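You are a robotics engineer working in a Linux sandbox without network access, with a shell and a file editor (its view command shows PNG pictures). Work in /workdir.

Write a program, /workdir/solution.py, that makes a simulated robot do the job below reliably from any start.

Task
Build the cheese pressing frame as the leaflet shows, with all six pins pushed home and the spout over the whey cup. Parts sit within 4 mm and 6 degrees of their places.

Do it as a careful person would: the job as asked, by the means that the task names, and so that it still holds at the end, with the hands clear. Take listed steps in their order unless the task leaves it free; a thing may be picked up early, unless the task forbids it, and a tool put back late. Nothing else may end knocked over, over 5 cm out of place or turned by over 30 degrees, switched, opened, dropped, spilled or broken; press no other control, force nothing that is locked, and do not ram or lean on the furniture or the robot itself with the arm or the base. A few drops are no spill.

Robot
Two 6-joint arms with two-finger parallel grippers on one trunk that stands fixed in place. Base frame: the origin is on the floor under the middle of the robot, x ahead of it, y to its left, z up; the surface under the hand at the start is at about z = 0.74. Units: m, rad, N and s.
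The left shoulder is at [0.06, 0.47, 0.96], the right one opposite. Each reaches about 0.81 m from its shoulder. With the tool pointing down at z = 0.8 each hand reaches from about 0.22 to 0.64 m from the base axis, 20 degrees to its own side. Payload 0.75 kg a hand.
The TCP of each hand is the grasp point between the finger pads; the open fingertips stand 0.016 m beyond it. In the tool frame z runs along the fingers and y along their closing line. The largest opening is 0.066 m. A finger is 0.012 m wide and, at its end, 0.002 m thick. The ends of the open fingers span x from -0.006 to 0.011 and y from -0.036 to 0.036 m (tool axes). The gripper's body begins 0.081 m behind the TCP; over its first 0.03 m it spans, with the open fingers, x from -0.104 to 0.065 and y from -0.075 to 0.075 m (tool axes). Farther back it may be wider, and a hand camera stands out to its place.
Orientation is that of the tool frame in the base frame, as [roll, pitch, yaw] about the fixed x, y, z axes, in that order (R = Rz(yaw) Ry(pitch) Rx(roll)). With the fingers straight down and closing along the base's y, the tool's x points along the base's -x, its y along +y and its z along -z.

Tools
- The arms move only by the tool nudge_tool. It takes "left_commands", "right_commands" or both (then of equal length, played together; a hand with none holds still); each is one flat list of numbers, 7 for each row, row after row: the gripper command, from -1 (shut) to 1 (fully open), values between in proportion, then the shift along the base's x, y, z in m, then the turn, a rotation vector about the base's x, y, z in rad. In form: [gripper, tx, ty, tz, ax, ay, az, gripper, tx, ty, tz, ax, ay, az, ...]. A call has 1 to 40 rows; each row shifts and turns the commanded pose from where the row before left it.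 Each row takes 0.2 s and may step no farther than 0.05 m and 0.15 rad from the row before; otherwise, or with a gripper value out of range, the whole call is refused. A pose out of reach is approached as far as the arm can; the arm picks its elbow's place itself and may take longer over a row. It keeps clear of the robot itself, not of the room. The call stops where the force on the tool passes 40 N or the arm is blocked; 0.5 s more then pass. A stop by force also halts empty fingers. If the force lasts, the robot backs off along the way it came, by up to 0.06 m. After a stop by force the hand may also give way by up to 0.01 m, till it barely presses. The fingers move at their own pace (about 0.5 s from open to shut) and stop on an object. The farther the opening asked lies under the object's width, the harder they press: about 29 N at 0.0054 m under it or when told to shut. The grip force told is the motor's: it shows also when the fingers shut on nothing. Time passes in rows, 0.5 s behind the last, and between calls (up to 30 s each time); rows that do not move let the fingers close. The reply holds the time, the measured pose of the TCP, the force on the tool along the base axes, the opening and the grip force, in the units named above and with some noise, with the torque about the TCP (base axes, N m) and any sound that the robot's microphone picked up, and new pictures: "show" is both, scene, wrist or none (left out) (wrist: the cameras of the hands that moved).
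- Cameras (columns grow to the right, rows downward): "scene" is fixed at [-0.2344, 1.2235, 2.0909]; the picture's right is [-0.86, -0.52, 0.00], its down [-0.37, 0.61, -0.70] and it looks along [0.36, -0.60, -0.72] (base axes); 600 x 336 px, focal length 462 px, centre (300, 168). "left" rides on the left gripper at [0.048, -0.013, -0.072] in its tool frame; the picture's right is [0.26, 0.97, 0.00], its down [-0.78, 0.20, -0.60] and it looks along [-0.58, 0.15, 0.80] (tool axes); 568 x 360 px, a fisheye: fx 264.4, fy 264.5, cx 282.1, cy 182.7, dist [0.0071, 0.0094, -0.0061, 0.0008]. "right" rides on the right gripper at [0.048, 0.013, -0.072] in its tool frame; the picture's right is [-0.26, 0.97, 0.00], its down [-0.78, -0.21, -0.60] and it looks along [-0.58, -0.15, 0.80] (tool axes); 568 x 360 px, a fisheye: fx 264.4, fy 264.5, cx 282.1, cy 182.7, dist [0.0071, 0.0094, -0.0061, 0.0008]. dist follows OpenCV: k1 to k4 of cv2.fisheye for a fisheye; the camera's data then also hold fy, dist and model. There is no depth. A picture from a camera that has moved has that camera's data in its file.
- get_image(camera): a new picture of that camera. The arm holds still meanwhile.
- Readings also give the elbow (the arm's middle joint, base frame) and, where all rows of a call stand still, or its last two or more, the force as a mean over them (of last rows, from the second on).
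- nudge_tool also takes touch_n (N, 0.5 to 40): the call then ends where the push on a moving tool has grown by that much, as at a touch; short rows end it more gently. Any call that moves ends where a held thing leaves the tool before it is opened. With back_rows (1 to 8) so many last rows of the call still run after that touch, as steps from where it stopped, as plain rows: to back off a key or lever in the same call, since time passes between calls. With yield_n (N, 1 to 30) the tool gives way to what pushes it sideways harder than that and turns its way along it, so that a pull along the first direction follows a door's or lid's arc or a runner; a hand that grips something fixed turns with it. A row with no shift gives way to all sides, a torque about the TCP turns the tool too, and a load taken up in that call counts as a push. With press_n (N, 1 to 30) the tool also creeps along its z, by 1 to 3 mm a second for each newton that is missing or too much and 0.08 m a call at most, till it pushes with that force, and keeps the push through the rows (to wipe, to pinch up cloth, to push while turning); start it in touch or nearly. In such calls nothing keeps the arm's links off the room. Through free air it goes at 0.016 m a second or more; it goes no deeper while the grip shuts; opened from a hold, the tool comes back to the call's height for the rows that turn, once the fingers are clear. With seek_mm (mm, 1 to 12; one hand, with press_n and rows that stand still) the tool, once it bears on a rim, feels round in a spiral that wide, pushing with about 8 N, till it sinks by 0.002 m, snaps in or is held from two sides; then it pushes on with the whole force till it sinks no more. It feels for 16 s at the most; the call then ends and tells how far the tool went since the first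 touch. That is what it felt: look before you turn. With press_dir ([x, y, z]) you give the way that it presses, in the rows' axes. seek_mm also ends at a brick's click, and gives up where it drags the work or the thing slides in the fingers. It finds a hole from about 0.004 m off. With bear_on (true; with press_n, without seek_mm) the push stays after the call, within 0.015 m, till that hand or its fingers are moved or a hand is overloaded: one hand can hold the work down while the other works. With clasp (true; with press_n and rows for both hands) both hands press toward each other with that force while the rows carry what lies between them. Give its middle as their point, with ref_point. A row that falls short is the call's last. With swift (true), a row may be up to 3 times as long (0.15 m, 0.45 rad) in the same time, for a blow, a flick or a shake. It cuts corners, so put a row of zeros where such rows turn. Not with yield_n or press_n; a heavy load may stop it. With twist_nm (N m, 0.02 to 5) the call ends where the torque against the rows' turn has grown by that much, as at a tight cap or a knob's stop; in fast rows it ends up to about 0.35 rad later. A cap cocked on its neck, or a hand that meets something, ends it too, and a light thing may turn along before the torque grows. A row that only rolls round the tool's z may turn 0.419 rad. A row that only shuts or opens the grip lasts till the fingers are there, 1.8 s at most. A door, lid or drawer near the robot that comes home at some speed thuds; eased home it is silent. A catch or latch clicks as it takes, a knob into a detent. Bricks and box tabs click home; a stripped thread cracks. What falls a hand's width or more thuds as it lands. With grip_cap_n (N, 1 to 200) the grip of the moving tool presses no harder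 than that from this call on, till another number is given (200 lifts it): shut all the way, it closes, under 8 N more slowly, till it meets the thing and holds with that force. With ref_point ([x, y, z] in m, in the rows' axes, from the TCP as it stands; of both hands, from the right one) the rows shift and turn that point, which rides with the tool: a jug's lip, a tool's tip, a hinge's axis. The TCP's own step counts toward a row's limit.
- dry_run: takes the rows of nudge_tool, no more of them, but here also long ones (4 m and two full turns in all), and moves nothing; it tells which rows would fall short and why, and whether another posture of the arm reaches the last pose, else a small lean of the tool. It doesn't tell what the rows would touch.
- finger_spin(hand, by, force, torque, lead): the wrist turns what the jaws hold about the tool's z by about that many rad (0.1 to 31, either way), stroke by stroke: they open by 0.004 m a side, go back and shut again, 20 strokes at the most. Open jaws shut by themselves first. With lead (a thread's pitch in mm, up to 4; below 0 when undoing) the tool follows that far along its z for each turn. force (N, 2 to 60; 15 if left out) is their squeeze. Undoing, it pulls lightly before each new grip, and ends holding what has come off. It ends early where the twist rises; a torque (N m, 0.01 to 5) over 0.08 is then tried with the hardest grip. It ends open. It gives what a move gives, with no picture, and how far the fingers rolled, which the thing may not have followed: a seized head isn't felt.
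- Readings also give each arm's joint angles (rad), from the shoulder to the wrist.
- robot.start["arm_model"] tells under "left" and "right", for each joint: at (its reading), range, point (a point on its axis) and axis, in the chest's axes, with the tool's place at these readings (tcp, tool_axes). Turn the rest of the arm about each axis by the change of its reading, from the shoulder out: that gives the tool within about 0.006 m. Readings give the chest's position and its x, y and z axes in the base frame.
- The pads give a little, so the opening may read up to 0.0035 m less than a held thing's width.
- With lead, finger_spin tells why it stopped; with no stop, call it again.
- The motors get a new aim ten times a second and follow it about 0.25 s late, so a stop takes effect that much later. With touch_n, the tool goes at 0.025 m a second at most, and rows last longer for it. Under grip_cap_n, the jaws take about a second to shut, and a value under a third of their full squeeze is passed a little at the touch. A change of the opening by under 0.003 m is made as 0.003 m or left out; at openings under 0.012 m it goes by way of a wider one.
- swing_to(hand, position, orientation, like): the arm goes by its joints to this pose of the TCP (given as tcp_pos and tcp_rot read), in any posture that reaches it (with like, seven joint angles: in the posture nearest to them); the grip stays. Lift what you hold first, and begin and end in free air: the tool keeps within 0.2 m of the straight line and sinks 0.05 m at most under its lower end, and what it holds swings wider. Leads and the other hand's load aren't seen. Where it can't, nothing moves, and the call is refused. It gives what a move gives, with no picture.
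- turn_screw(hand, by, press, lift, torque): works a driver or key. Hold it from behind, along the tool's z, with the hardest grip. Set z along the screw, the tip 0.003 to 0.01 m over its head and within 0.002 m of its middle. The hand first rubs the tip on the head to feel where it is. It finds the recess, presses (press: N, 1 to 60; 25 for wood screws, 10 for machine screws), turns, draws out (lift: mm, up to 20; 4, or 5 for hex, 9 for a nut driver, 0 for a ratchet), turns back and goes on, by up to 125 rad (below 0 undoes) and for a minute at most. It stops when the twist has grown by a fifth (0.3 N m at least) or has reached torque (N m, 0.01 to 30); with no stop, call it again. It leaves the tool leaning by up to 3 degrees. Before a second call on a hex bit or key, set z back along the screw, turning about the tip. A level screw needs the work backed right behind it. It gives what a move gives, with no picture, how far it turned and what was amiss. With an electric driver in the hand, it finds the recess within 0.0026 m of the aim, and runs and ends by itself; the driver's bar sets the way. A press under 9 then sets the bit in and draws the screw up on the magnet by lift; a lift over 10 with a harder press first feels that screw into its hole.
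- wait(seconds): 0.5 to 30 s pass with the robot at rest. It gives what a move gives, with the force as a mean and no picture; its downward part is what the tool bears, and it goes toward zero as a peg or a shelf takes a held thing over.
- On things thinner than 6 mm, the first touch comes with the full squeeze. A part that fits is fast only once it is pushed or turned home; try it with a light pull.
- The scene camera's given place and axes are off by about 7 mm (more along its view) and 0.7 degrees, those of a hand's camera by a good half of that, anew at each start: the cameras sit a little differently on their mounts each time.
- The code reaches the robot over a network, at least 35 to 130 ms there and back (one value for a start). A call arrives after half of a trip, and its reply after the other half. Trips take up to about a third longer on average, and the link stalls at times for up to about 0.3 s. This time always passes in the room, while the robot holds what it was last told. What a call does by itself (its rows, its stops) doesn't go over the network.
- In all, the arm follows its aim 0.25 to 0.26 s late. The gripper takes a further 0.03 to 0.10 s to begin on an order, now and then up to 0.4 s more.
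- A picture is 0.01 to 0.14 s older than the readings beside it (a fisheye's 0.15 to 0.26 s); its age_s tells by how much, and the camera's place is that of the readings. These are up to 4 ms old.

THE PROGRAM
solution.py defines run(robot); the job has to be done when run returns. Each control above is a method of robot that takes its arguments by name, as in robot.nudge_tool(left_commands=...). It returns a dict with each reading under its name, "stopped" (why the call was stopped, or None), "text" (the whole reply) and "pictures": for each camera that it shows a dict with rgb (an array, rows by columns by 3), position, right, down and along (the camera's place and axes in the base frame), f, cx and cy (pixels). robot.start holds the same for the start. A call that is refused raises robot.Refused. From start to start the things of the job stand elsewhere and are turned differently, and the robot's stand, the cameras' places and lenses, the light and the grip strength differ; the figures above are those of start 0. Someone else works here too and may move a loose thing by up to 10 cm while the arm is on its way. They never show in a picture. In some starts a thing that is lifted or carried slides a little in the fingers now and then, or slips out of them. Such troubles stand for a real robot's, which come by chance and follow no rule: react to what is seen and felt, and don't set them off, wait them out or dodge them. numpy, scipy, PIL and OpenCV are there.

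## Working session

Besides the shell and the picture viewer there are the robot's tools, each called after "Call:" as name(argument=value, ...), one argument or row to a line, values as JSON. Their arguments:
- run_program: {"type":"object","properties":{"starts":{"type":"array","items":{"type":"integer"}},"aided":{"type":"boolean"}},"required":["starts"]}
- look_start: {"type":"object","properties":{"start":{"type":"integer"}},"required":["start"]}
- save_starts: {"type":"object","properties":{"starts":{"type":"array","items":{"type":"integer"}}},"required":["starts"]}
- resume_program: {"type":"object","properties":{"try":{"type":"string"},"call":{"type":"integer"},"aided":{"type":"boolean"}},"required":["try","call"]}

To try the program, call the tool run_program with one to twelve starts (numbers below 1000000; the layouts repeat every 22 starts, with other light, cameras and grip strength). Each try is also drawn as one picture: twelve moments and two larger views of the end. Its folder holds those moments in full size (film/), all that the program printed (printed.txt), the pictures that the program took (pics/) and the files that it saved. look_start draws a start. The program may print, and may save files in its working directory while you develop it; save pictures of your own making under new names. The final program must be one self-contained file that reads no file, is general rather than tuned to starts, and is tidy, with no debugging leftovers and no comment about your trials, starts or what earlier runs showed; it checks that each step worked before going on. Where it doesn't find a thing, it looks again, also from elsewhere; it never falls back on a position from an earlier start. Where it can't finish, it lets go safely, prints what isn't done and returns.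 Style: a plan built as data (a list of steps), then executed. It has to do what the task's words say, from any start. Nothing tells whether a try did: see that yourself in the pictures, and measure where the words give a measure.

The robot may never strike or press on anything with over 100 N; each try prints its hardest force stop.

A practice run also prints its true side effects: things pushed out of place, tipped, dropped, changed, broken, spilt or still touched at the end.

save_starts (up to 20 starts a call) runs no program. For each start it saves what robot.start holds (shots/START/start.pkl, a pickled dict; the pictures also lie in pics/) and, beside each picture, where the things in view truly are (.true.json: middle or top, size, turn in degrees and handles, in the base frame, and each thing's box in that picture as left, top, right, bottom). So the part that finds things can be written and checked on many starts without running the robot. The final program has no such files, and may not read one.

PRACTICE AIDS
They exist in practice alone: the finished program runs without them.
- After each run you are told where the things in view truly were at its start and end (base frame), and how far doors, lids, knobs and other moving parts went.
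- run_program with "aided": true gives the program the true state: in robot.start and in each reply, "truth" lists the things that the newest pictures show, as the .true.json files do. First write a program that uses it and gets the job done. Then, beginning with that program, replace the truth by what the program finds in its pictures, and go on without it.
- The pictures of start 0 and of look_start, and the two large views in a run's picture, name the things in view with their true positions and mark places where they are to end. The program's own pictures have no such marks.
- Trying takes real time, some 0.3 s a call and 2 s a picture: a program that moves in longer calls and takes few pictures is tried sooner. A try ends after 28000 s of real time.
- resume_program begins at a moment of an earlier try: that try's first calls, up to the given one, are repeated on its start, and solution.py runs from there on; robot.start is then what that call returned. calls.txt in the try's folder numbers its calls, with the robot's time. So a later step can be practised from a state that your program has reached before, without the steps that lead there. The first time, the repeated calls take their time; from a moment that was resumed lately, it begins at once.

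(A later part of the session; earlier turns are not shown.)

```bash
cd /workdir; cat src/m_plan.py src/o_fitter.py
```

```text
# ---------------------------------------------------------------- the leaflet's steps

@dataclass
class Mouth:
    """An opening of a mate and the point of the part that goes into it, each in its own frame, and how deep (all in mm)."""
    mate: str
    at: tuple
    tip: tuple
    depth: float


@dataclass
class Step:
    """Fits a kind of part, from then on known by its name, into one or two mouths (the outer one first).

    A part that would tip is held in its seat until the later step that is named has been done.
    """
    name: str
    kind: str
    mouths: tuple
    way: tuple = (0, 0, 1)
    until: str = None


def seat_step(kind, *mouths, until=None):
    return Step(kind, kind, mouths, until=until)


def pin_step(name, *holes):
    """Each hole is given by its part and its place on that part's near face."""
    return Step(name, "pin", tuple(Mouth(mate, at, (40, 0, 0), 40 - at[0] + holes[0][1][0]) for mate, at in holes), (-1, 0, 0))


FOOT = (0, 0, 0)
PLAN = [
    seat_step("short post", Mouth("base", (0, -85, 56), FOOT, 36)),
    seat_step("tall post", Mouth("base", (0, 85, 56), FOOT, 36)),
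    pin_step("right socket pin", ("base", (-16.5, -85, 42))),
    pin_step("left socket pin", ("base", (-16.5, 85, 42))),
    seat_step("cup", Mouth("base", (-96.7, 0, 9), FOOT, 6)),
    seat_step("dish", Mouth("base", (0, 0, 26), FOOT, 6)),
    seat_step("mould", Mouth("dish", (0, 0, 8.2), FOOT, 4.2)),
    seat_step("follower", Mouth("mould", (0, 0, 59.9), FOOT, 18)),
    seat_step("guide bar", Mouth("tall post", (0, 0, 194.6), (0, 85, 0.2), 79.8), Mouth("short post", (0, 0, 154.8), (0, -85, 0.2), 40)),
    pin_step("right bar pin", ("short post", (-10.6, 0, 142.2))),
    pin_step("left bar pin", ("tall post", (-10.6, 0, 142.2))),
    seat_step("plunger", Mouth("guide bar", (0, 0, 17.6), FOOT, 56.3)),
    seat_step("lever", Mouth("plunger", (0, 0, 118.8), FOOT, 24.8), Mouth("tall post", (0, 0, 194.6), (0, 85, 0), 24.8), until="pivot pin"),
    pin_step("pivot pin", ("tall post", (-10.6, 0, 180.6)), ("lever", (-5.4, 85, 10.8))),
    pin_step("plunger pin", ("plunger", (-9.7, 0, 104)), ("lever", (-5.4, 0, 10.8))),
    seat_step("peg", Mouth("lever", (0, -150.2, 20.6), FOOT, 15.2)),
    seat_step("large weight", Mouth("peg", (0, 0, 80.5), FOOT, 61.5)),
    seat_step("middling weight", Mouth("peg", (0, 0, 80.5), FOOT, 45.5)),
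    seat_step("small weight", Mouth("peg", (0, 0, 80.5), FOOT, 29.5)),
]
STEPS = {step.name: step for step in PLAN}


def seat_of(step, poses, mates=(), height=0.0, anchor=None):
    """The berth of a step's part, given the poses of the parts before it by name.

    With a height it is that far out of its seat, and with an anchor exactly in line with that mouth.
    """
    rotation = poses[step.mouths[0].mate if len(step.mouths) == 1 else "base"][:3, :3]
    way, ends = np.array(step.way, float), []
    for mouth in step.mouths:
        inside = mouth.depth * MM - height
        ends.append(carry(poses[mouth.mate], np.array(mouth.at) * MM - way * max(inside, 0)) + rotation @ way * max(-inside, 0))
    ends, tips = np.array(ends), np.array([mouth.tip for mouth in step.mouths]) * MM
    if (tips != tips[0]).any():
        rotation = turn(np.cross(unit(rotation @ (tips[1] - tips[0])), unit(ends[1] - ends[0]))) @ rotation
    origins = ends - tips @ rotation.T
    origin = origins[[anchor is None or mouth.tip == anchor.tip for mouth in step.mouths]].mean(0)
    return Berth(frame(origin, rotation), rotation @ way, step.mouths[0].depth * MM, mates)


# ---------------------------------------------------------------- handling parts

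class Fitter(Lookout):
    """The skills that take a part, set it down and fit it."""

    SQUEEZE = {"cup": 14}

    def __init__(self, robot):
        super().__init__(robot)
        self.parts = {}     # what is in its place, by name

    def poses(self):
        """Where each part is, or will be once it is fitted."""
        poses = {name: self.belief.pose(thing) for name, thing in self.parts.items()}
        for step in PLAN:
            if step.name not in poses:
                poses[step.name] = seat_of(step, poses).pose
        return poses

    def seat(self, step, height=0.0, anchor=None):
        return seat_of(step, self.poses(), tuple(self.parts.values()), height, anchor)

    def sight(self, side, thing):
        """Looks at a loose thing, which has to be about where it was thought to be."""
        before = thing.pose
        self.belief.loosen(thing, spread([0.7 * MM, 0.7 * MM, 0.2 * MM], [0.2 * DEG, 0.2 * DEG, 1 * DEG]))
        shown = self.look(side).get(thing)
        moved = farthest(thing.shape, before, thing.pose)
        if shown is False and not thing.fitted or moved > 8 * MM:
            thing.lost = shown is False and (thing.lost or moved < 2 * MM)
            raise Setback(f"the {thing.kind} is not where it was")
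        return shown

    def holding(self, thing):
        gap = self.belief.limbs[thing.holder].gap
        return max(thing.grip.width - 4.5 * MM, 1 * MM) < gap < thing.grip.width + (7 if thing.grip.makeshift else 3) * MM

    def check_grip(self, thing):
        if not self.holding(thing):
            raise Setback(f"the jaws stand at {self.belief.limbs[thing.holder].gap / MM:.1f} mm on the {thing.kind}")

    def take(self, thing, pick, berth=None):
        """Grips a part, and draws it out of its berth if that is given."""
        belief, hand, grip = self.belief, self.use(pick.side), pick.grip

        def grasp():
            return thing.pose @ pick.symmetry @ grip.tool

        hand.travel_to(backed(grasp(), BACK_OFF))
        roomy = Scene(belief, hand.side).room(hand.limb.joints + hand.limb.offsets, MAX_GAP)[1] > 3 * MM
        if roomy and hand.opening < MAX_GAP:
            hand.jaws(MAX_GAP)
        shown = self.sight(hand.side, thing)
        hand.jaws(pick.gap)
        hand.glide(backed(grasp(), 22 * MM))
        if not (self.sight(hand.side, thing) or shown or thing.fitted):
            thing.lost = True
            raise Setback(f"the {thing.kind} does not show")
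        hand.glide(backed(grasp(), 12 * MM))
        for back in (5 * MM, 0):
            goal = backed(grasp(), back)
            hand.steer(goal, carry(goal, grip.pad), goal[:3, 2])
        hand.jaws(0.0, grip_cap_n=self.SQUEEZE.get(thing.kind, 200))
        thing.pose = thing.pose @ pick.symmetry
        belief.attach(thing, hand.side, grip)
        if not self.holding(thing):
            self.let_go(thing, KINDS[thing.kind].doubt(4 * MM), pick.gap)
            raise Setback(f"the jaws have not caught the {thing.kind}")
        if berth:
            hand.glide(shifted(hand.limb.tool(), (berth.depth + STAND_OFF) * berth.way))
            self.check_grip(thing)
        self.watch(thing)

    def watch(self, thing, slip=1.0, side=None):
        """Looks how a part sits in the fingers now, with the same hand unless a side is given."""
        tool = self.belief.limbs[thing.holder].tool()
        back = leverage(carry(tool, thing.grip.pad), self.belief.pose(thing)[:3, 3])
        swinging = spread(0, (0, 0, 2.5 * DEG * (thing.kind == "dish")), self.belief.pose(thing)[:3, :3])
        sliding = back @ (spread(np.array([1, 0.15, 1]) * MM, np.array([0.3, 2, 0.3]) * DEG, tool[:3, :3]) + swinging) @ back.T
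        self.belief.loosen(thing, slip ** 2 * sliding)
        return self.look(side or thing.holder, slacks={thing: 36 * sliding}).get(thing)

    def tool_for(self, thing, pose):
        return pose @ inverse(thing.pose)

    def bring(self, thing, berth):
        """Carries a held part to where it stands off from a berth."""
        hand = self.use(thing.holder)
        for _ in range(3):
            grip = replace(thing.grip, tool=inverse(thing.pose))
            hold = holds(Scene(self.belief, hand.side, alone=True), thing.kind, berth, [grip], False).get(grip)
            if hold is None:
                raise Setback(f"the {thing.kind} cannot be placed as it is held")
            before = thing.pose = thing.pose @ inverse(hold.symmetry)
            hand.travel_to(self.tool_for(thing, shifted(berth.pose, (berth.depth + STAND_OFF) * berth.way)))
            self.check_grip(thing)
            self.watch(thing, 2.0)
            if farthest(thing.shape, before, thing.pose) < 6 * MM:
                return

    def let_go(self, thing, cov, opening=None):
        hand = self.hands[thing.holder]
        self.belief.detach(thing, cov)
        hand.jaws(opening or opening_for(thing.grip.width))
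        hand.glide(backed(hand.limb.tool(), BACK_OFF))
        return hand

    def put(self, thing, spot):
        """Sets a held part down on the table."""
        hand = self.hands[thing.holder]
        self.bring(thing, spot)
        hand.glide(self.tool_for(thing, shifted(spot.pose, 7 * MM * EZ)))
        lowest = carry(self.belief.pose(thing), thing.shape.skeleton)[:, 2].min()
        hand.push(shifted(hand.limb.tool(), (TABLE - lowest) * EZ), -0.7 * EZ)
        hand.relax()
        self.let_go(thing, KINDS[thing.kind].doubt(2 * MM) + spread(1 * MM, 1 * DEG))
        self.look(hand.side)

    def height(self, thing, step):
        """How far a part stands out from its seat."""
        seat, tips = self.seat(step), np.array([mouth.tip for mouth in step.mouths]) * MM
        return ((carry(self.belief.pose(thing), tips) - carry(seat.pose, tips)) @ seat.way).mean()

    def line(self, thing, step, mouth, aside=np.zeros(3), lean=np.eye(4)):
        """For any height, the tool's pose that holds a part in line with a mouth, and where the part's tip is then."""
        def at(height):
            pose = shifted(self.seat(step, height, mouth).pose, aside) @ lean
            return self.tool_for(thing, pose), carry(pose, np.array(mouth.tip) * MM)

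        return at

    def enter(self, thing, step, mouth):
        """Lines a part up with a mouth and starts it in. Where it meets the rim, it tries a little to each side, against its slip first."""
        hand, depth, way, pin = self.hands[thing.holder], mouth.depth * MM, self.seat(step).way, thing.kind == "pin"
        over, inside = depth + (4 if pin else 3) * MM, max(depth - (15 if pin else 8) * MM, -1 * MM)
        enough, slip = min(inside + 4 * MM, (depth + inside) / 2), np.zeros(3)
        for attempt, (back, aside) in enumerate(((0, 0), (1, 0), (0, 1), (0, -1), (-1, 0), (0, 0))):
            line = self.line(thing, step, mouth, (aside * np.cross(way, slip) - back * slip) * (2 if pin else 0.9) * MM)
            ready = line(over)[0]
            run_up = hand.run_up(ready, 12 * MM * way) if mouth is step.mouths[0] else 10 * MM * way
            hand.glide(shifted(ready, run_up), 4 * MM)
            self.watch(thing, 1.0 if attempt else 0.5)
            self.steady(hand.side)
            hand.close_in(*line(over), way, (0.45, 0.55, 1), (0.9 if pin else 0.65) * MM)
            height = hand.slide(line, way, inside, 4 if pin else 2.5, pin)
            if height > enough and attempt and depth > 10 * MM and not pin:
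                hand.relax()
                hand.seek(-way, 8)
                height = self.height(thing, step)
            if height < enough:
                return
            if not attempt:
                slip = unit(-hand.miss(*line(height)))
            hand.relax()
            self.unsettle()
        hand.glide(shifted(hand.limb.tool(), (step.mouths[0].depth * MM + STAND_OFF - height) * way))
        thing.grip = replace(thing.grip, makeshift=True)
        raise Setback(f"the {thing.kind} does not go in")

    def steady(self, side):
        """While the lever is held for its pin, brings its hole in line with the post's, as the other hand's camera sees it."""
        thing, step = self.parts.get("lever"), STEPS["lever"]
        if not (thing and thing.holder):
            return
        hand, line = self.hands[thing.holder], self.line(thing, step, step.mouths[-1], lean=RAISED)
        for slack in (1, 1.2, 1.4, 1.7, 2.2):
            miss, droop = hand.miss(*line(0)), step_to(hand.limb.tool(), line(0)[0])[3]
            if abs(miss[1]) < slack * MM and -1.3 * slack * MM < miss[2] < 3 * MM and droop > -2 * DEG:
                return
            if abs(droop) > 1 * DEG:
                hand.push(line(2 * MM)[0], -0.1 * EZ)
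            hand.close_in(*line(-1 * MM), EX, (), 0.7 * MM)
            self.watch(thing, 1.0, side)
        self.release(thing, step)
        raise Setback("the lever does not line up with the post")

    def unsettle(self):
        """The parts have some play in their seats, and may have shifted at a touch."""
        for part in self.parts.values():
            if part.kind != "base":
                self.belief.loosen(part, spread([0.3 * MM, 0.3 * MM, 0.1 * MM], 0.5 * DEG))

    def engaged(self, thing, step):
        """Whether a part is well inside its outer mouth."""
        height, mouth = self.height(thing, step), step.mouths[0]
        tip = np.array(mouth.tip) * MM
        seat = self.seat(step, height)
        aside = np.cross(carry(self.belief.pose(thing), tip) - carry(seat.pose, tip), seat.way)
        return -8 * MM < height < (mouth.depth - 6) * MM and mouth.depth > 10 and np.linalg.norm(aside) < 5 * MM

    def fit(self, thing, step):
        """Brings a held part into its seat, mouth by mouth."""
        hand, seat = self.hands[thing.holder], self.seat(step)
        stays = self.unpinned(step) and leaves_room(hand.side, thing.grip)
        if self.engaged(thing, step):
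            thing.pose = thing.pose @ max(GRIPS[thing.kind][1], key=lambda turned: np.sum((self.belief.pose(thing) @ turned * seat.pose)[:3, :3]))
        else:
            self.bring(thing, seat)
        home, most = (2 * MM, 2.5) if stays else (0.5 * MM if thing.kind == "pin" else -1 * MM, 7)
        for mouth, following in zip(step.mouths, step.mouths[1:] + (None,)):
            if self.height(thing, step) > mouth.depth * MM - 3 * MM:
                self.enter(thing, step, mouth)
            goal, lean = (following.depth + 20) * MM if following else home, RAISED if stays and not following else np.eye(4)
            if self.height(thing, step) > goal + 2.5 * MM:
                hand.slide(self.line(thing, step, mouth, lean=lean), seat.way, goal, most, thing.kind == "pin", 1.2 * MM)
        if stays:
            self.parts[step.name], side = thing, other_side(hand.side)
            self.watch(thing, 2.0)
            self.inspect(side, carry(seat.pose, 0.6 * PIVOT), 0.2, 20, axis=FRONT)
            self.watch(thing, 2.0, side)
            self.steady(side)
        else:
            self.release(thing, step)

    def unpinned(self, step):
        """Whether a step's part would tip if it were let go now."""
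        return step.until is not None and step.until not in self.parts

    def release(self, thing, step):
        """Lets go of a part in its seat."""
        self.parts.pop(step.name, None)
        self.hands[thing.holder].relax()
        height = max(self.height(thing, step), 0) * (thing.kind == "pin")
        hand = self.let_go(thing, np.zeros((6, 6)))
        self.unsettle()
        thing.fitted = True
        if self.unpinned(step):
            self.review(hand, thing, step, 0, True)
        else:
            self.finish(hand, thing, step, height, thing.kind in ("dish", "lever"))

    def finish(self, hand, thing, step, height, anew, pokes=((1.6, 1), (2.5, 7), (3, 1))):
        """Makes sure that a part is in its seat. A pin that stands out by more than a limit (mm) is poked with the force beside it."""
        sure = self.review(hand, thing, step, height, anew)
        for limit, force in pokes:
            if thing.kind == "pin" and self.engaged(thing, step) and (not sure or self.height(thing, step) > limit * MM):
                self.review(self.poke(thing, step, force), thing, step, 1 * MM)
                sure = True
        if self.flaw(thing, step) > 1:
            self.parts.pop(step.until, None)
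            raise Setback(f"the {thing.kind} is not in its place")
        self.parts[step.name] = thing

    def poke(self, thing, step, force):
        """Pushes a pin home by its knob, with the fingers shut."""
        seat, out = self.seat(step), max(self.height(thing, step), 0)
        end = carry(seat.pose, KNOB_END)
        side, home = prod(self.belief, thing, end, seat, out + 14 * MM)
        if side is None:
            raise Setback("no fingertip can get at the pin")
        hand = self.use(side)

        def line(height):
            return shifted(home, height * seat.way), end + height * seat.way

        hand.jaws(0.0)
        hand.travel_to(line(out + 14 * MM)[0])
        self.look(side)
        hand.close_in(*line(out + 4 * MM), seat.way, (0.6, 1), 1.5 * MM)
        hand.slide(line, seat.way, -(2 + force) * MM, force, True)
        hand.relax()
        hand.steer(*line(10 * MM), seat.way)
        hand.glide(backed(hand.limb.tool(), 40 * MM))
        hand.jaws(0.5 * MAX_GAP)
        self.unsettle()
        return hand

    def flaw(self, thing, step):
        """How far a part is from its seat, as a share of what will do."""
        seat, centre = self.seat(step).pose @ (SAG if thing.kind == "pin" else np.eye(4)), thing.shape.ball[0]
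        angle = turn_of(thing.pose[:3, :3] @ seat[:3, :3].T)
        if len(GRIPS[thing.kind][1]) > 2:
            angle = np.cross(angle, seat[:3, 0 if thing.kind == "pin" else 2])
        shift = np.linalg.norm(carry(thing.pose, centre) - carry(seat, centre))
        return max(shift / (3.5 * MM), np.linalg.norm(angle) / ((7 if thing.kind == "pin" else 4) * DEG))

    def review(self, hand, thing, step, height, anew=False):
        """Looks at a part that should stand out from its seat by about a height: from where the hand is, or from a new viewpoint.

        If it is not to be seen there, it is searched for on the table.
        """
        seat, tried, dish, tipping = self.seat(step, height), [], thing.kind == "dish", self.unpinned(step)
        pose = seat.pose @ (SAG if thing.kind == "pin" else TIP if tipping else np.eye(4))
        axes, target = np.column_stack([*across(seat.way), seat.way]), carry(pose, SPOUT if dish else thing.shape.ball[0])
        doubt = spread(np.array([0.6, 0.6, 2]) * MM, np.array([1.5, 1.5, 6 if dish else 1.5]) * DEG, axes)
        self.belief.tie(thing, self.parts[step.mouths[0].mate], pose, doubt + tipping * spread((0, 2 * MM, 0), (4 * DEG, 0, 0)))
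        slack = spread(np.array([2, 2, 8]) * MM, 4 * DEG, axes)
        shown = None if anew else self.look(hand.side, slacks={thing: slack}).get(thing)
        for count in range(2 + anew):
            if not shown or thing.kind != "pin" and not tipping and 1 < self.flaw(thing, step) < 2:
                side, within, axis = (self.nearer(target), 20, FRONT) if step.until else (hand.side, 25 if dish else 55, EZ)
                seen = self.inspect(side, target, 0.15 + thing.shape.ball[1], within, tried, axis, slacks={thing: (1 + count) * slack})
                if not shown and seen.get(thing) is not None:
                    shown = seen[thing]
        if shown is False:
            thing.lost = True
            self.find(thing.kind)
            if not thing.lost:
                raise Setback(f"the {thing.kind} has dropped out of its place")
            thing.lost = False
            print(f"{step.name}: it does not show clearly in its place, and lies nowhere else")
        return shown
```

```bash
cd /workdir; cat src/n_lookout.py src/p_workshop.py; cat dev/tail.py
```

```text
# ---------------------------------------------------------------- looking round

class Hopeless(Exception):
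    """The job cannot be finished."""


class Lookout:
    """Takes pictures and keeps the belief up with them."""

    BASE_GUESSES = [(0.42, 0.1), (0.42, -0.03), (0.42, 0.22), (0.54, 0.1), (0.33, 0.1), (0.5, -0.15), (0.5, 0.3)]
    SWEEP = {"left": [(0.6, 0.17), (0.64, 0.42), (0.48, 0.56), (0.3, 0.52), (0.4, 0.34), (0.27, 0.17)],
             "right": [(0.58, -0.1), (0.66, -0.33), (0.52, -0.48), (0.3, -0.46), (0.42, -0.27), (0.28, -0.13)]}

    def __init__(self, robot):
        self.robot, self.belief = robot, Belief(robot.start)
        self.hands = {side: Hand(robot, self.belief, side) for side in SIDES}

    def use(self, side):
        """This hand, with the other one out of its way unless that holds something."""
        if not self.belief.held(other_side(side)):
            self.hands[other_side(side)].park()
        return self.hands[side]

    def look(self, side, lax=False, slacks=None, doubted=None):
        """Takes a picture, and returns for each known thing whether it showed (None if it was out of sight).

        A doubted thing has to compete anew with the missing ones for its place.
        """
        belief, limb = self.belief, self.belief.limbs[side]
        shot = Shot(belief, side, self.robot.get_image(camera=side)["pictures"][side])
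        if limb.anchors < 3 and limb.gap > 0.9 * MAX_GAP:
            shot.calibrate()
        if limb.anchors < 2:
            bases = belief.of_kind("base")
            shot.discover(["base"], 0.5)
            limb.anchors += bool(shot.track(bases[0]) if bases else belief.of_kind("base"))
            if limb.anchors < 2:
                return {}
        limb.anchors += 1
        seen = shot.track_all(slacks or {})
        for thing, shown in seen.items():
            sure = thing.fitted or thing.holder or thing.kind == "base" or thing.kind in FIXED and thing.sightings > 2
            if shown is False and not sure and shot.well_placed(thing.pose, thing.shape):
                thing.lost = True
        shot.map_table()
        if doubted:
            doubted.lost = True
        shot.discover(KINDS, *((0.58, 0.7) if lax else ()))
        if doubted and doubted.lost:
            doubted.lost = belief.occupied(doubted.kind, doubted.pose)
        belief.lay_pins()
        return seen

    def inspect(self, side, target, distance, within, tried=None, axis=EZ, **options):
        """Looks at a point, from a new direction if eyes that were tried are listed. Returns what look() does, if it can."""
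        hand = self.use(side)
        for joints in viewpoints(self.belief, side, target, distance, within, tried or (), axis):
            try:
                hand.travel(joints)
            except Setback:
                continue
            if hand.opening < MAX_GAP and not self.belief.held(side):
                hand.jaws(MAX_GAP)
            if tried is not None:
                tried.append(self.belief.camera(side)[:3, 3])
            return self.look(side, **options)
        return {}

    def nearer(self, point):
        """The side whose arm is free and nearer to a point."""
        return min(SIDES, key=lambda side: np.linalg.norm(self.belief.limbs[side].chain.shoulder - point) + bool(self.belief.held(side)))

    def survey(self):
        """Ties each arm to the base plate, and sweeps the table with it."""
        belief = self.belief
        for side in SIDES:
            tried = []
            for guess in self.BASE_GUESSES:
                bases = belief.of_kind("base")
                self.inspect(side, carry(bases[0].pose, [-0.02, 0, 0.02]) if bases else np.array([*guess, TABLE]), 0.36, 25, tried)
                if belief.limbs[side].anchors >= 2:
                    break
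            else:
                raise Hopeless("the base plate is not to be seen")
            for place in self.SWEEP[side]:
                self.inspect(side, np.array([*place, TABLE]), 0.34, 22)
        for _ in range(2):
            belief.table.outline(belief.known())
            self.follow_hints()
            self.confirm()
            for kind in KINDS:
                self.find(kind)
        belief.table.outline(belief.known())
        for pin in belief.of_kind("pin"):
            self.gauge(pin)

    def gauge(self, pin):
        """Looks from both sides at a pin that leans on something, since its height is hard to tell from above."""
        if abs(pin.pose[2, 0]) > 0.07 or pin.pose[2, 3] > TABLE + 10 * MM:
            self.belief.loosen(pin, KINDS["pin"].doubt(4 * MM))
            for sign in (1, -1):
                self.inspect(self.nearer(pin.pose[:3, 3]), pin.pose[:3, 3], 0.17, 20, axis=unit(sign * pin.pose[:3, 1] + 1.2 * EZ))

    def study(self, shape, pose, tried=None, **options):
        """Looks at a shape from above, with the nearer hand."""
        centre = carry(pose, shape.ball[0])
        return self.inspect(self.nearer(centre), centre, 0.2 + shape.ball[1], 25, tried, **options)

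    def confirm(self):
        """Looks again at each thing that has seldom shown, and gives it up if it does not show now."""
        for thing in self.belief.things:
            if thing.sightings < 3 and not thing.lost:
                thing.lost = not self.study(thing.shape, thing.pose).get(thing)

    def follow_hints(self, lax=False):
        """Looks closer at what earlier pictures seemed to show of the missing things."""
        belief, tried = self.belief, []
        for _ in range(10):
            belief.hints = [hint for hint in belief.hints if belief.missing(hint.kind.name) and not belief.occupied(hint.kind.name, hint.pose)]
            if not belief.hints:
                return
            hint = max(belief.hints, key=lambda hint: hint.merit)
            belief.hints.remove(hint)
            self.study(hint.kind.shape, hint.pose, tried, lax=lax)

    def find(self, kind, everywhere=True):
        """Searches for the missing things of a kind: round where they were, among their look-alikes, and all over the table."""
        belief, tried = self.belief, []
        places = [(thing.pose[:2, 3] + shift, None) for shift in ((0, 0), (0.07, 0), (-0.07, 0), (0, 0.08), (0, -0.08))
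                  for thing in belief.things if thing.kind == kind and thing.lost]
        for _ in range(2 * everywhere):
            places += [(carry(thing.pose, thing.shape.ball[0])[:2], thing) for thing in belief.known() if self.may_be(thing, kind)]
            places += [(place + belief.rng.uniform(-0.06, 0.06, 2), None) for side in SIDES for place in self.SWEEP[side]]
        for count, (place, doubted) in enumerate(places):
            if not belief.missing(kind):
                break
            target, lax = np.array([*place, TABLE]), count > 13 and not doubted
            self.inspect(self.nearer(target), target, 0.3, 22, tried, lax=lax, doubted=doubted)
            self.follow_hints(lax)

    @staticmethod
    def may_be(thing, kind):
        """Whether a loose thing looks enough like another kind to have been taken for the wrong one."""
        return KINDS[thing.kind].colour == KINDS[kind].colour and not (thing.kind in (kind, *FIXED) or thing.fitted or thing.holder)


# ---------------------------------------------------------------- working through the plan

class Workshop(Fitter):
    """Chooses the next move toward the plan's first open step, and sorts out what goes wrong on the way."""

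    TRIES = 16

    def open_steps(self):
        return [step for step in PLAN if step.name not in self.parts]

    def loose(self):
        return [thing for thing in self.belief.things if not (thing.lost or thing.kind in FIXED or thing in self.parts.values())]

    def neighbours(self, bodies, within):
        """The loose things near some bodies, the nearest first."""
        gaps = {thing: min(body.shape.distance(carry(inverse(body.pose) @ thing.pose, part_skin(thing.kind))).min() for body in bodies)
                for thing in self.loose() if not thing.holder}
        return sorted((thing for thing in gaps if gaps[thing] < within), key=gaps.get)

    def berth_of(self, thing):
        """Where a loose thing is: on the table, or some way into a seat."""
        for step in self.open_steps():
            if step.kind == thing.kind and not thing.holder and self.engaged(thing, step):
                return replace(self.seat(step), pose=thing.pose, depth=step.mouths[0].depth * MM - self.height(thing, step))
        return Berth(thing.pose)

    def fittings(self, planner, step):
        """The holds that can fit a step's part. One hand holds the lever and the other pins it, each leaving the other room."""
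        fittings = planner.fittings(self.seat(step))
        if self.unpinned(step):
            for side, served in fittings.items():
                for grip, hold in served.items():
                    hold.cost += 0 if leaves_room(side, grip) else RELAY_COST + 2.5
        if any(earlier.until == step.name for earlier in PLAN):
            fittings.pop("right", None)
        return fittings

    def plan(self, step, without=(), ghosts=()):
        """The best move that brings a part nearer to the step's seat."""
        things = [thing for thing in self.loose() if thing.kind == step.kind and thing not in without]
        things = [thing for thing in things if thing.holder] or [thing for thing in things if self.engaged(thing, step)] or things
        planners = [Planner(self.belief, thing, without, ghosts, self.berth_of(thing)) for thing in things]
        if not planners:
            return NO_MOVE
        fittings = self.fittings(planners[0], step)
        move = min((planner.direct(fittings) for planner in planners), key=cost_of)
        if move.cost > RELAY_COST + 0.8 and not planners[0].berth.mates and any(fittings.values()):
            planner = min(planners, key=Planner.ease)
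            move = min(move, planner.relay(fittings), key=cost_of)
            if move.pick is None:
                move = planner.pass_on(easiest(fittings).side)
        return move

    def clearing(self, thing, without=(), shunned=()):
        """A move that takes a loose thing away from the frame and from some other bodies."""
        centres = [self.parts["base"].pose[:3, 3]] + [carry(body.pose, body.shape.ball[0]) for body in shunned]

        def dislike(places):
            return sum(4 * np.clip(1 - np.linalg.norm((places - centre)[:, :2], axis=1) / 0.24, 0, 1) for centre in centres)

        planner = Planner(self.belief, thing, without, berth=self.berth_of(thing))
        fittings = self.fittings(planner, next(step for step in self.open_steps() if step.kind == thing.kind))
        move = planner.relay(fittings, dislike) if any(fittings.values()) else NO_MOVE
        return move if move.pick else planner.relay(None, dislike)

    def unblocked(self, plan, bodies):
        """The move that a plan gives or, where that is poor, one that clears away a neighbour of these bodies first."""
        move = plan(())
        if move.cost < POOR or any(thing.holder for thing in self.loose()):
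            return move
        near = self.neighbours(bodies, 0.07)[:5]
        for without in [(thing,) for thing in near] + [near] * (len(near) > 1):
            freed = plan(without).cost + len(without) - 1
            for blocker in without:
                if freed + RELAY_COST < move.cost:
                    clearing = self.clearing(blocker, shunned=bodies)
                    move = min(move, replace(clearing, cost=clearing.cost + freed), key=cost_of)
        return move

    def rescue(self, step):
        """A move that saves a loose thing from being shut in by the step's part, if one would be."""
        ghost = Body(SHAPES[step.kind], self.seat(step).pose)
        for thing in self.neighbours([Body(ghost.shape, frame([*ghost.pose[:2, 3], TABLE], ghost.pose[:3, :3]))], 0.13):
            if thing.kind != step.kind:
                later = Planner(self.belief, thing, ghosts=[(side, ghost) for side in SIDES]).ease()
                if later > POOR - RELAY_COST and Planner(self.belief, thing).ease() < later - 1:
                    move = self.clearing(thing)
                    if move.pick:
                        return move
        return None

    def next_move(self, step):
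        """The next move toward a step. Before a part is held in its seat, the next one is laid ready for the other hand."""
        if not any(map(self.belief.held, SIDES)):
            move = self.rescue(step)
            if move:
                return move
            if self.unpinned(step):
                ghosts = [("left", Body(SHAPES[name], self.seat(step).pose)) for name in ("steadying hand", step.kind)]
                move = self.move_for(STEPS[step.until], ghosts)
                if move.spot:
                    return move
        return self.move_for(step)

    def move_for(self, step, ghosts=()):
        bodies = [Body(thing.shape, thing.pose) for thing in self.loose() if thing.kind == step.kind and not thing.holder]
        return self.unblocked(lambda without: self.plan(step, without, ghosts), bodies + [Body(SHAPES[step.kind], self.seat(step).pose)])

    def advance(self, step):
        """Makes one move toward a step."""
        belief = self.belief
        carried = next((thing for thing in self.loose() if thing.holder), None)
        if not carried:
            for kind in sorted({thing.kind for thing in belief.things if thing.lost}):
                self.find(kind, False)
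        if not any(map(belief.held, SIDES)) and all(thing.kind != step.kind for thing in self.loose()):
            self.find(step.kind)
        move = self.next_move(step) if not carried or carried.kind == step.kind else NO_MOVE
        if carried and not move.pick:
            move = self.clearing(carried)
        if move.pick:
            if not move.thing.holder:
                self.take(move.thing, move.pick, self.berth_of(move.thing) if move.spot or not self.engaged(move.thing, step) else None)
            if move.spot:
                self.put(move.thing, move.spot)
            else:
                self.fit(move.thing, step)
        for earlier in PLAN:
            if earlier.name in self.parts and self.parts[earlier.name].holder and (earlier.until in self.parts or not move.pick):
                self.release(self.parts[earlier.name], earlier)
        if not move.pick:
            raise Setback(f"there is no way to bring the {step.kind}")

    def recover(self):
        """Takes stock of what the hands hold. What has shifted in the fingers will be set down and taken anew."""
        for side, hand in self.hands.items():
            thing = self.belief.held(side)
            if thing:
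                hand.jaws(0.0)
                if hand.limb.gap < 1 * MM:
                    self.belief.detach(thing, spread(0.05, 1.0))
                    thing.lost = True
                    self.parts = {name: part for name, part in self.parts.items() if part is not thing}
                elif not self.holding(thing):
                    thing.grip = replace(thing.grip, width=hand.limb.gap + 1 * MM, makeshift=True)

    def work(self):
        """Carries out the open steps in their order."""
        tries = collections.Counter()
        while self.open_steps():
            step = self.open_steps()[0]
            tries[step.name] += 1
            if tries[step.name] > self.TRIES:
                raise Hopeless(f"the {step.name} could not be fitted")
            try:
                self.advance(step)
            except Setback as setback:
                print(f"{step.name}: {setback}")
                self.recover()

    def recheck(self):
        """Looks at each pin once more, since the later work may have shaken it out a little."""
        for step in PLAN:
            if step.kind == "pin":
                thing = self.parts[step.name]
                try:
                    self.finish(self.hands[self.nearer(thing.pose[:3, 3])], thing, step, 1 * MM, True, ((2.2, 1), (3, 7)))
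                except Setback as setback:
                    print(f"{step.name}, at the last check: {setback}")

    def prepare(self):
        self.survey()
        self.parts["base"] = self.belief.of_kind("base")[0]

    def withdraw(self):
        """Sets down what the hands still hold, and takes them clear of the work."""
        for side, hand in self.hands.items():
            with contextlib.suppress(Setback):
                thing = self.belief.held(side)
                if thing:
                    move = Planner(self.belief, thing).relay() if thing not in self.parts.values() else NO_MOVE
                    if move.spot:
                        self.put(thing, move.spot)
                    else:
                        self.let_go(thing, np.zeros((6, 6)))
                hand.park()


def run(robot):
    shop = Workshop(robot)
    try:
        shop.prepare()
        shop.work()
        shop.recheck()
    except Hopeless as trouble:
        print(f"Stopped, since {trouble}. Not done: {', '.join(step.name for step in shop.open_steps())}.")
    shop.withdraw()


# ======== development wrapper
import pickle, time, zlib, base64, traceback, io, copy
np.set_printoptions(precision=1, suppress=True, linewidth=200)
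LOG = []; CK = {}; STATE = dict(calls=0, depth=0, rt=0.0, pics=0)
def say(*a): LOG.append(dict(kind='say', call=STATE['calls'], text=' ' * STATE['depth'] + ' '.join(map(str, a))))
class Spy:
    def __init__(s, robot): s.robot = robot; s.start = robot.start; s.Refused = robot.Refused
    def __getattr__(s, name):
        f = getattr(s.robot, name)
        def g(**kw):
            t = time.time(); r = f(**kw); STATE['rt'] += time.time() - t; STATE['calls'] += 1
            e = dict(kind=name, rt=time.time() - t, call=STATE['calls'], kw=kw, r={k: v for k, v in r.items() if k not in ('pictures',) and (k != 'text' or r.get('stopped') or len(kw) > 1)})
            if name == 'get_image':
                p = dict(r['pictures'][kw['camera']]); p['rgb'] = cv2.imencode('.png', np.ascontiguousarray(p['rgb']))[1]; e['pic'] = p; STATE['pics'] += 1
            LOG.append(e); return r
        return g
def pack(shop):
    b = shop.belief
    d = dict(cov=b.cov, limbs={s: {k: v for k, v in vars(l).items() if k != 'chain'} for s, l in b.limbs.items()},
             things=[{**vars(t), 'grip': t.grip and vars(t.grip)} for t in b.things], seen=np.packbits(b.table.seen), bare=np.packbits(b.table.bare),
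             hands={s: {k: v for k, v in vars(h).items() if k not in ('robot', 'belief', 'limb')} for s, h in shop.hands.items()},
             parts={k: b.things.index(t) for k, t in shop.parts.items()}, calls=STATE['calls'], fresh=1, top=b.table.top, beyond=b.table.beyond and b.table.beyond[0].pose)
    return zlib.compress(pickle.dumps(d))
def unpack(shop, blob):
    d = pickle.loads(zlib.decompress(blob)); b = shop.belief; b.cov = d['cov']
    for s in SIDES: vars(b.limbs[s]).update(d['limbs'][s]); vars(shop.hands[s]).update({k: v for k, v in d['hands'][s].items() if k != 'play' or d.get('fresh')})
    b.things = []
    for t in d['things']:
        x = Thing(t['kind'], t['pose'], t['slot']); vars(x).update(t); x.grip = t['grip'] and Grip(**t['grip']); b.things.append(x)
    for k in ('seen', 'bare'): setattr(b.table, k, np.unpackbits(d[k])[:b.table.seen.size].reshape(b.table.seen.shape).astype(bool))
    if b.of_kind('base'): b.table.place_fixtures(b.of_kind('base')[0].pose[:3, 3]); b.table.outline(b.known()); b.table.top, b.table.beyond = (d['top'], [Body(SHAPES['neighbour'], d['beyond'])]) if d.get('top') is not None else (b.table.top, b.table.beyond)
    shop.parts = {k: b.things[i] for k, i in d['parts'].items()}; STATE['calls'] = d['calls']
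def brief(x):
    if isinstance(x, (Thing, Step)): return x.kind
    if isinstance(x, Mouth): return '@' + x.mate
    if isinstance(x, Hold): return f'{x.side} c{x.cost:.1f}+{x.grip.cost:.1f} w{x.grip.width*1e3:.0f} gap{x.gap*1e3:.0f} z{np.round(x.grip.tool[:3,2]*100).astype(int)} x{np.round(x.grip.tool[:3,0]*100).astype(int)} at{np.round(x.grip.tool[:3,3]*1e3).astype(int)}' + ' MK' * x.grip.makeshift
    if isinstance(x, Berth): return str(x.pose[:3, 3] * 100)
    if isinstance(x, Move): return 'NO MOVE' if x.pick is None else f'move {x.thing.kind} {x.cost:.1f}' + (' via ' + brief(x.spot) if x.spot else '')
    if isinstance(x, dict): return ' '.join(t.kind.replace(' ', '')[:6] + '-' * (not v) for t, v in x.items() if v is not None)
    if isinstance(x, (float, np.floating)): return f'{x*1e3:.1f}m' if abs(x) < 0.1 else f'{x:.2f}'
    if isinstance(x, np.ndarray): return str(x * 100) if x.shape == (3,) else ''
    if isinstance(x, (list, tuple)): return '(' + ' '.join(map(brief, x)) + ')' if isinstance(x, tuple) else ''
    return str(x)
def traced(cls, name, extra=None, pre=False):
    f = getattr(cls, name)
    def g(self, *a, **k):
        head = name + ' ' + ' '.join(map(brief, a if name in ('take', 'put', 'next_move', 'jaws') else a[2:3] if name == 'slide' else ()))
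        if pre: say(head); head = '/' + name
        STATE['depth'] += 1
        try: r = f(self, *a, **k)
        except Exception as e:
            STATE['depth'] -= 1; say(head, '!!', repr(e)[:150]); raise
        STATE['depth'] -= 1
        if pre is None and STATE['depth'] > 1: return r
        if not pre or r is not None or extra: say(head, '->', brief(r), extra(self, *a) if extra else '')
        return r
    setattr(cls, name, g)
_look = Lookout.look
def look(self, side, *a, **k):
    b = self.belief; n = [t for t in b.things if not t.lost]; before = pack(self) if KEEP_LOOKS else None; held = b.held(side); h0 = held and held.pose; t0 = b.limbs[side].tool()
    r = _look(self, side, *a, **k)
    LOG.append(dict(kind='snap', call=STATE['calls'], side=side, before=before, camera=b.camera(side), tools={s: (l.tool(), l.gap) for s, l in b.limbs.items()},
                    things=[(t.kind, b.pose(t), r.get(t), t.holder) for t in b.things if not t.lost]))
    say('look', side[0], sum(v is True for v in r.values()), *['-' + t.kind for t, v in r.items() if v is False], *([f'held:{r.get(held)}'] if held else []), *['NEW ' + t.kind for t in b.things if not t.lost and t not in n], *['LOST ' + t.kind for t in n if t.lost],
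        'dtool', step_to(t0, b.limbs[side].tool())[:3] * 1e3, *(['dheld', step_to(h0, held.pose) * [1e3, 1e3, 1e3, 57, 57, 57]] if held else []))
    return r
Lookout.look = look
_drive = Hand.drive
def drive(self, rows, ways=None):
    e = dict(kind='drive', side=self.side, q0=self.limb.joints.copy(), centre0=self.bias.copy(), aim=self.aim.copy(), n=len(rows), ways=ways)
    _drive(self, rows, ways); e.update(q1=self.limb.joints.copy(), centre1=self.bias + e['aim'] - self.aim, bias=self.bias.copy(), call=STATE['calls']); LOG.append(e)
Hand.drive = drive
def lastF(s):
    r = next(e for e in LOG[::-1] if e['kind'] == 'nudge_tool')['r']; return f"F{np.array(r[s + '_wrist_force'])}"
def err(self, goal, point=None, *a):
    t = self.limb.tool(); point = goal[:3, 3] if not isinstance(point, np.ndarray) else point
    return f"err{leverage(goal[:3, 3], point) @ step_to(goal, t) * [1e3, 1e3, 1e3, 57, 57, 57]}"
def seated(self, thing, step, *a):
    if thing.holder: return ''
    st = self.seat(step); c = thing.shape.ball[0]; d = step_to(st.pose, thing.pose)
    return f"off{(carry(thing.pose, c) - carry(st.pose, c)) * 1e3} rot{d[3:] * 57} h{self.height(thing, step) * 1e3:.1f}"
for _n in ('take', 'put', 'bring', 'survey', 'enter'): traced(Workshop, _n, pre=True)
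traced(Workshop, 'review', lambda s, h, t, st, *a: seated(s, t, st))
for _n in ('fit',): traced(Workshop, _n, pre=True)
for _n in ('next_move',): traced(Workshop, _n)
traced(Workshop, 'steady', pre=True); traced(Hand, 'slide'); traced(Workshop, 'poke', pre=True)
traced(Hand, 'push', lambda s, g, f: f'{np.linalg.norm(f):.1f}N ' + err(s, g))
traced(Hand, 'jaws', lambda s, *a: f'{s.limb.gap*1e3:.1f}')
for _n in ('steer', 'glide', 'travel_to'): traced(Hand, _n, err)
traced(Hand, 'seek', lambda s, *a: ' '.join(l[:90] for l in LOG[-1]['r']['text'].split('\n') if 'touch' in l or 'stopped' in l))
_advance = Workshop.advance
class Until(Exception): pass
def advance(self, step):
    if UNTIL in self.parts: raise Until
    CK[STATE['calls']] = pack(self); say('==== STEP', step.name, 'call', STATE['calls']); STEPLOG.append(f"{step.name.replace(' ', '')[:9]}@{STATE['calls']}")
    try: _advance(self, step); STATE['noway'] = 0
    except Setback as e:
        say('SETBACK', e); STATE['noway'] = STATE.get('noway', 0) + 1 if 'no way' in str(e) else 0
        if STATE['noway'] >= 2: print(step.name, e); raise Until
        raise
Workshop.advance = advance; STEPLOG = []
def run(robot):
    t0 = time.time(); spy = Spy(robot)
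    if RESUME:
        pictures = dict(robot.start.get('pictures') or {})
        for s in SIDES: pictures[s] = dict(rgb=np.zeros((8, 8, 3)), f=1, cx=0, cy=0, position=[0, 0, 0], right=EX, down=EY, along=EZ)
        spy.start = {**START, 'pictures': pictures}
    LOG.append(dict(kind='start', start={k: v for k, v in spy.start.items() if k != 'pictures'}))
    shop = Workshop(spy)
    try:
        if RESUME: unpack(shop, base64.b64decode(RESUME))
        else: shop.prepare()
        try: shop.work(); CK[STATE['calls']] = pack(shop); say('==== RECHECK'); STEPLOG.append(f"recheck@{STATE['calls']}"); shop.recheck()
        except Hopeless as e: print('HOPELESS', e)
        CK[STATE['calls']] = pack(shop); shop.withdraw()
    except Until: pass
    except Exception:
        print(traceback.format_exc()[-500:])
    CK[STATE['calls']] = pack(shop)
    print(f"calls {STATE['calls']} pics {STATE['pics']} real {time.time() - t0:.0f} s, in calls {STATE['rt']:.0f} s; {' '.join(STEPLOG)}")
    pickle.dump(dict(log=LOG, ck=CK), open('log.pkl', 'wb'))
    open('trace.txt', 'w').write(''.join(f"{e['call']} {e['text']}\n" for e in LOG if e['kind'] == 'say'))
Workshop.TRIES = 8
```

```bash
cd /workdir; cat src/d_view.py | sed -n 1,240p
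```

```text
# ---------------------------------------------------------------- pictures

class View:
    """A picture with its lens, the supposed pose of its camera, and the edges found in it."""

    BINS = 8

    def __init__(self, picture):
        self.rgb = np.asarray(picture["rgb"])[..., :3].astype(np.float32)
        self.height, self.width = self.rgb.shape[:2]
        self.focal = np.array([picture["f"], picture.get("fy", picture["f"])], float)
        self.centre = np.array([picture["cx"], picture["cy"]], float)
        self.dist = np.array(picture["dist"], float) if picture.get("model") == "fisheye" else None
        u, _, v = np.linalg.svd(np.array([picture["right"], picture["down"], picture["along"]], float).T)
        self.pose = frame(picture["position"], u @ v)
        self.smooth = cv2.GaussianBlur(self.rgb, (0, 0), 0.6)
        self.free = np.zeros((self.height, self.width), np.uint8)
        self.free[2:-2, 2:-2] = 1
        if self.dist is not None:
            rows, columns = np.indices(self.free.shape)
            self.free[np.hypot(columns - self.centre[0], rows - self.centre[1]) > 0.48 * self.width] = 0
        self._chamfer = None

    def pixels(self, points):
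        """Pixel positions of points given in the camera's frame."""
        points = np.asarray(points, float)
        if self.dist is None:
            return points[..., :2] / np.maximum(points[..., 2:], 1e-6) * self.focal + self.centre
        r = np.hypot(points[..., 0], points[..., 1]) + 1e-12
        angle = np.arctan2(r, points[..., 2])
        square, (a, b, c, d) = np.minimum(angle ** 2, 2.0), self.dist
        bent = angle * (1 + square * (a + square * (b + square * (c + square * d))))
        return points[..., :2] * (bent / r)[..., None] * self.focal + self.centre

    def project(self, points):
        return self.pixels(carry(inverse(self.pose), points))

    def rays(self, pixels):
        flat = (np.asarray(pixels, float) - self.centre) / self.focal
        r = np.linalg.norm(flat, axis=-1, keepdims=True) + 1e-12
        angle = np.arctan(r)
        if self.dist is not None:
            angle, (a, b, c, d) = r, self.dist
            for _ in range(6):
                square = angle ** 2
                angle = r / (1 + square * (a + square * (b + square * (c + square * d))))
        return np.concatenate([flat / r * np.sin(angle), np.cos(angle)], -1) @ self.pose[:3, :3].T

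    def on_level(self, pixels, z):
        rays = self.rays(pixels)
        return self.pose[:3, 3] + rays * ((z - self.pose[2, 3]) / np.minimum(rays[..., 2:], -1e-3))

    def lookup(self, image, pixels):
        index = np.rint(pixels).astype(int)
        return image[np.clip(index[..., 1], 0, self.height - 1), np.clip(index[..., 0], 0, self.width - 1)]

    def shows(self, pixels):
        return self.lookup(self.free, pixels) > 0

    def chamfer(self):
        """For each direction of an edge's normal, the distance of every pixel to such an edge."""
        if self._chamfer is None:
            soft = cv2.GaussianBlur(self.rgb, (0, 0), 1.0)
            gx, gy = cv2.Sobel(soft, -1, 1, 0) / 8, cv2.Sobel(soft, -1, 0, 1) / 8
            xx, yy, xy = (gx * gx).sum(2), (gy * gy).sum(2), (gx * gy).sum(2)
            angle = np.arctan2(2 * xy, xx - yy) / 2
            size = 16 * np.sqrt((xx + yy + np.hypot(xx - yy, 2 * xy)) / 2)
            edge = cv2.Canny((size * np.cos(angle)).astype(np.int16), (size * np.sin(angle)).astype(np.int16),
                             16 * 3.0, 16 * 6.0, L2gradient=True) > 0
            maps = []
            for k in range(self.BINS):
                fits = np.abs(wrap(2 * (angle - k * np.pi / self.BINS))) < 2 * 22 * DEG
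                maps.append(cv2.distanceTransform(1 - (edge & fits).astype(np.uint8), cv2.DIST_L2, 5))
            self._chamfer = np.array(maps)
        return self._chamfer

    def edge_offsets(self, pixels, normals, reach):
        """Along each normal, the offset of the likeliest edge within about the reach, and its strength."""
        steps = np.arange(-np.ceil(2 * reach + 2), np.ceil(2 * reach + 2) + 0.25, 0.5)
        tangents = normals[:, ::-1] * [1, -1]
        profile = 0
        for aside in (-1.2, 0, 1.2):
            at = ((pixels + aside * tangents)[:, None] + steps[:, None] * normals[:, None]).astype(np.float32)
            profile = profile + cv2.remap(self.smooth, at[..., 0], at[..., 1], cv2.INTER_CUBIC,
                                          borderMode=cv2.BORDER_REPLICATE) / 3
        slope = np.linalg.norm(profile[:, 2:] - profile[:, :-2], axis=2)
        left, middle, right = slope[:, :-2], slope[:, 1:-1], slope[:, 2:]
        offsets = steps[2:-2] + 0.25 * np.clip((right - left) / (2 * middle - left - right + 1e-6), -1, 1)
        strength = np.where((middle >= left) & (middle > right), middle ** 2 / (middle ** 2 + 7.0 ** 2), 0)
        best = np.argmax(strength * np.sqrt(middle) * np.exp(-0.5 * (offsets / reach) ** 2), axis=1)
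        index = np.arange(len(pixels))
        return offsets[index, best], strength[index, best]


@dataclass(eq=False)
class Body:
    """A shape at a pose in the base frame."""
    shape: Shape
    pose: np.ndarray


@dataclass
class Trace:
    """The visible edges of a body in a view."""
    points: np.ndarray      # in the body's frame
    pixels: np.ndarray
    normals: np.ndarray
    slopes: np.ndarray      # pixel motion for a motion of the point in the base frame
    weights: np.ndarray

    def motion(self, world, origin):
        """Pixel motion for a step (shift and turn about the origin) of the points."""
        return np.concatenate([self.slopes, np.cross((world - origin)[:, None], self.slopes)], axis=2)


def visible(view, body, screens=()):
    """Points, tangents and pixels of the body's edges that nothing hides from the camera."""
    eye = view.pose[:3, 3]
    own_eye = carry(inverse(body.pose), eye)
    points, tangents = body.shape.edges(own_eye)
    pixels = view.project(carry(body.pose, points))
    keep = view.shows(pixels)
    keep[keep] = ~body.shape.hides(own_eye, points[keep])
    for screen in screens:
        if screen is not body and keep.any():
            to_screen = inverse(screen.pose)
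            keep[keep] = ~screen.shape.hides(carry(to_screen, eye), carry(to_screen @ body.pose, points[keep]), 0.1 * MM)
    return points[keep], tangents[keep], pixels[keep]


def trace(view, body, screens=()):
    points, tangents, pixels = visible(view, body, screens)
    world = carry(body.pose, points)
    slopes = np.stack([view.project(world + 1e-5 * axis) - pixels for axis in np.eye(3)], axis=2) / 1e-5
    along = np.einsum("nij,nj->ni", slopes, tangents @ body.pose[:3, :3].T)
    normals = unit(along[:, ::-1] * [1, -1])
    weights = np.minimum(np.linalg.norm(along, axis=1) * body.shape.spacing * MM / 3, 1)
    if len(points) > 1:
        i, j = cKDTree(pixels).query_pairs(4.0, output_type="ndarray").T
        apart = np.abs(((pixels[i] - pixels[j]) * normals[i]).sum(1))
        crowded = (np.abs((normals[i] * normals[j]).sum(1)) > 0.95) & (apart > 0.5) & (apart < 2.5)
        weights[np.union1d(i[crowded], j[crowded])] *= 0.25
    return Trace(points, pixels, normals, slopes, weights)


def search(view, edges, motion, cov, rng, tries=1500):
    """The step, drawn from a prior, that lays traced edges best onto those of the picture, and its score."""
    pick = rng.choice(len(edges.weights), min(220, len(edges.weights)), replace=False)
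    pixels, motion, weights = edges.pixels[pick], motion[pick], edges.weights[pick] + 0.05
    bins = np.rint(np.arctan2(*edges.normals[pick].T[::-1]) / np.pi * View.BINS).astype(int) % View.BINS
    chamfer = view.chamfer()
    metric = np.einsum("nia,nib->ab", motion, motion) / len(pick)
    precision = np.linalg.inv(cov)
    width = max(np.sqrt(np.trace(metric @ cov)) / 3.5, 1.0)
    steps = rng.standard_normal((tries, len(cov))) @ np.linalg.cholesky(cov).T * 1.3
    steps[0] = 0
    while True:
        at = np.rint(pixels + np.einsum("nia,ha->hni", motion, steps, optimize=True)).astype(int)
        columns, rows = np.clip(at[..., 0], 0, view.width - 1), np.clip(at[..., 1], 0, view.height - 1)
        close = np.where(view.free[rows, columns] > 0, np.exp(-0.5 * (chamfer[bins, rows, columns] / width) ** 2), 0.3)
        scores = close @ weights / weights.sum() - 0.004 * ((steps @ precision) * steps).sum(1)
        order = np.argsort(-scores)
        if width < 0.9:
            return steps[order[0]], scores[order[0]]
        best = steps[order[:tries // 40]]
        jitter = np.linalg.cholesky(np.linalg.inv(precision + 3 * metric / width ** 2))
        steps = np.vstack([best, best[rng.integers(len(best), size=tries // 2)]
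                           + rng.standard_normal((tries // 2, len(cov))) @ jitter.T])
        width *= 0.72


def measure(view, edges, reach):
    """Offsets of the picture's edges from the traced ones, with weights that shut out stray matches."""
    offsets, strength = view.edge_offsets(edges.pixels, edges.normals, reach)
    return offsets, edges.weights * strength / (1 + (offsets / (0.6 * reach)) ** 2) ** 2


def agreement(view, edges, sections):
    """The share of the traced edges that the picture shows: over all, and in the worst section of the body."""
    offsets, strength = view.edge_offsets(edges.pixels, edges.normals, 1.0)
    shown = edges.weights * strength * np.exp(-0.5 * offsets ** 2)
    section = np.linalg.norm(edges.points[:, None] - sections, axis=2).argmin(1)
    share = shown.sum() / edges.weights.sum()
    return share, ((np.bincount(section, shown) + 1.5 * share) / (np.bincount(section, edges.weights) + 1.5)).min()


@dataclass
class Fit:
    """How a body's edges fit a picture: the step to the best pose, and what the picture says about such steps."""
    step: np.ndarray
    information: np.ndarray
    pull: np.ndarray
    agreement: float
    weakest: float
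    extent: float


def in_the_way(view, body, bodies):
    """Those bodies that may stand between the camera and this one."""
    def cone(one):
        centre, radius = one.shape.ball
        ray = carry(one.pose, centre) - view.pose[:3, 3]
        length = np.linalg.norm(ray)
        return ray / length, np.arcsin(radius / length) if radius < length else np.pi, length - radius, length + radius

    ray, angle, _, far = cone(body)
    cones = [(other, *cone(other)) for other in bodies if other is not body]
    return [other for other, way, wide, near, _ in cones if near < far and np.arccos(np.clip(way @ ray, -1, 1)) < angle + wide]


def fit(view, body, prior, bodies, rng, doubt=None):
    """Fits a body whose pose has the given covariance. The search for it spans the doubt, if that is given."""
    screens = in_the_way(view, body, bodies)
    edges = trace(view, body, screens)
    if edges.weights.sum() < 4:
        return None
    doubt = prior if doubt is None else doubt
    motion = edges.motion(carry(body.pose, edges.points), body.pose[:3, 3])
    blur = np.sqrt(np.einsum("nia,ab,nib->", motion, doubt, motion) / len(motion))
    step = search(view, edges, motion, doubt, rng, 3000 if blur > 15 else 1200)[0] if blur > 1.2 else np.zeros(6)
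    precision = np.linalg.inv(prior)
    for reach in (2.5, 2.0, 1.5, 1.2, 1.2):
        pose = nudged(body.pose, step)
        edges = trace(view, Body(body.shape, pose), screens)
        if edges.weights.sum() < 4:
            return None
        offsets, weights = measure(view, edges, reach)
        slopes = np.einsum("ni,nia->na", edges.normals, edges.motion(carry(pose, edges.points), pose[:3, 3]))
        weighted = slopes.T * weights / 0.9 ** 2
        information, pull = weighted @ slopes, weighted @ (offsets + slopes @ step)
        step = np.linalg.solve(information + precision, pull)
    return Fit(step, information, pull, *agreement(view, edges, body.shape.sections), edges.weights.sum())
```

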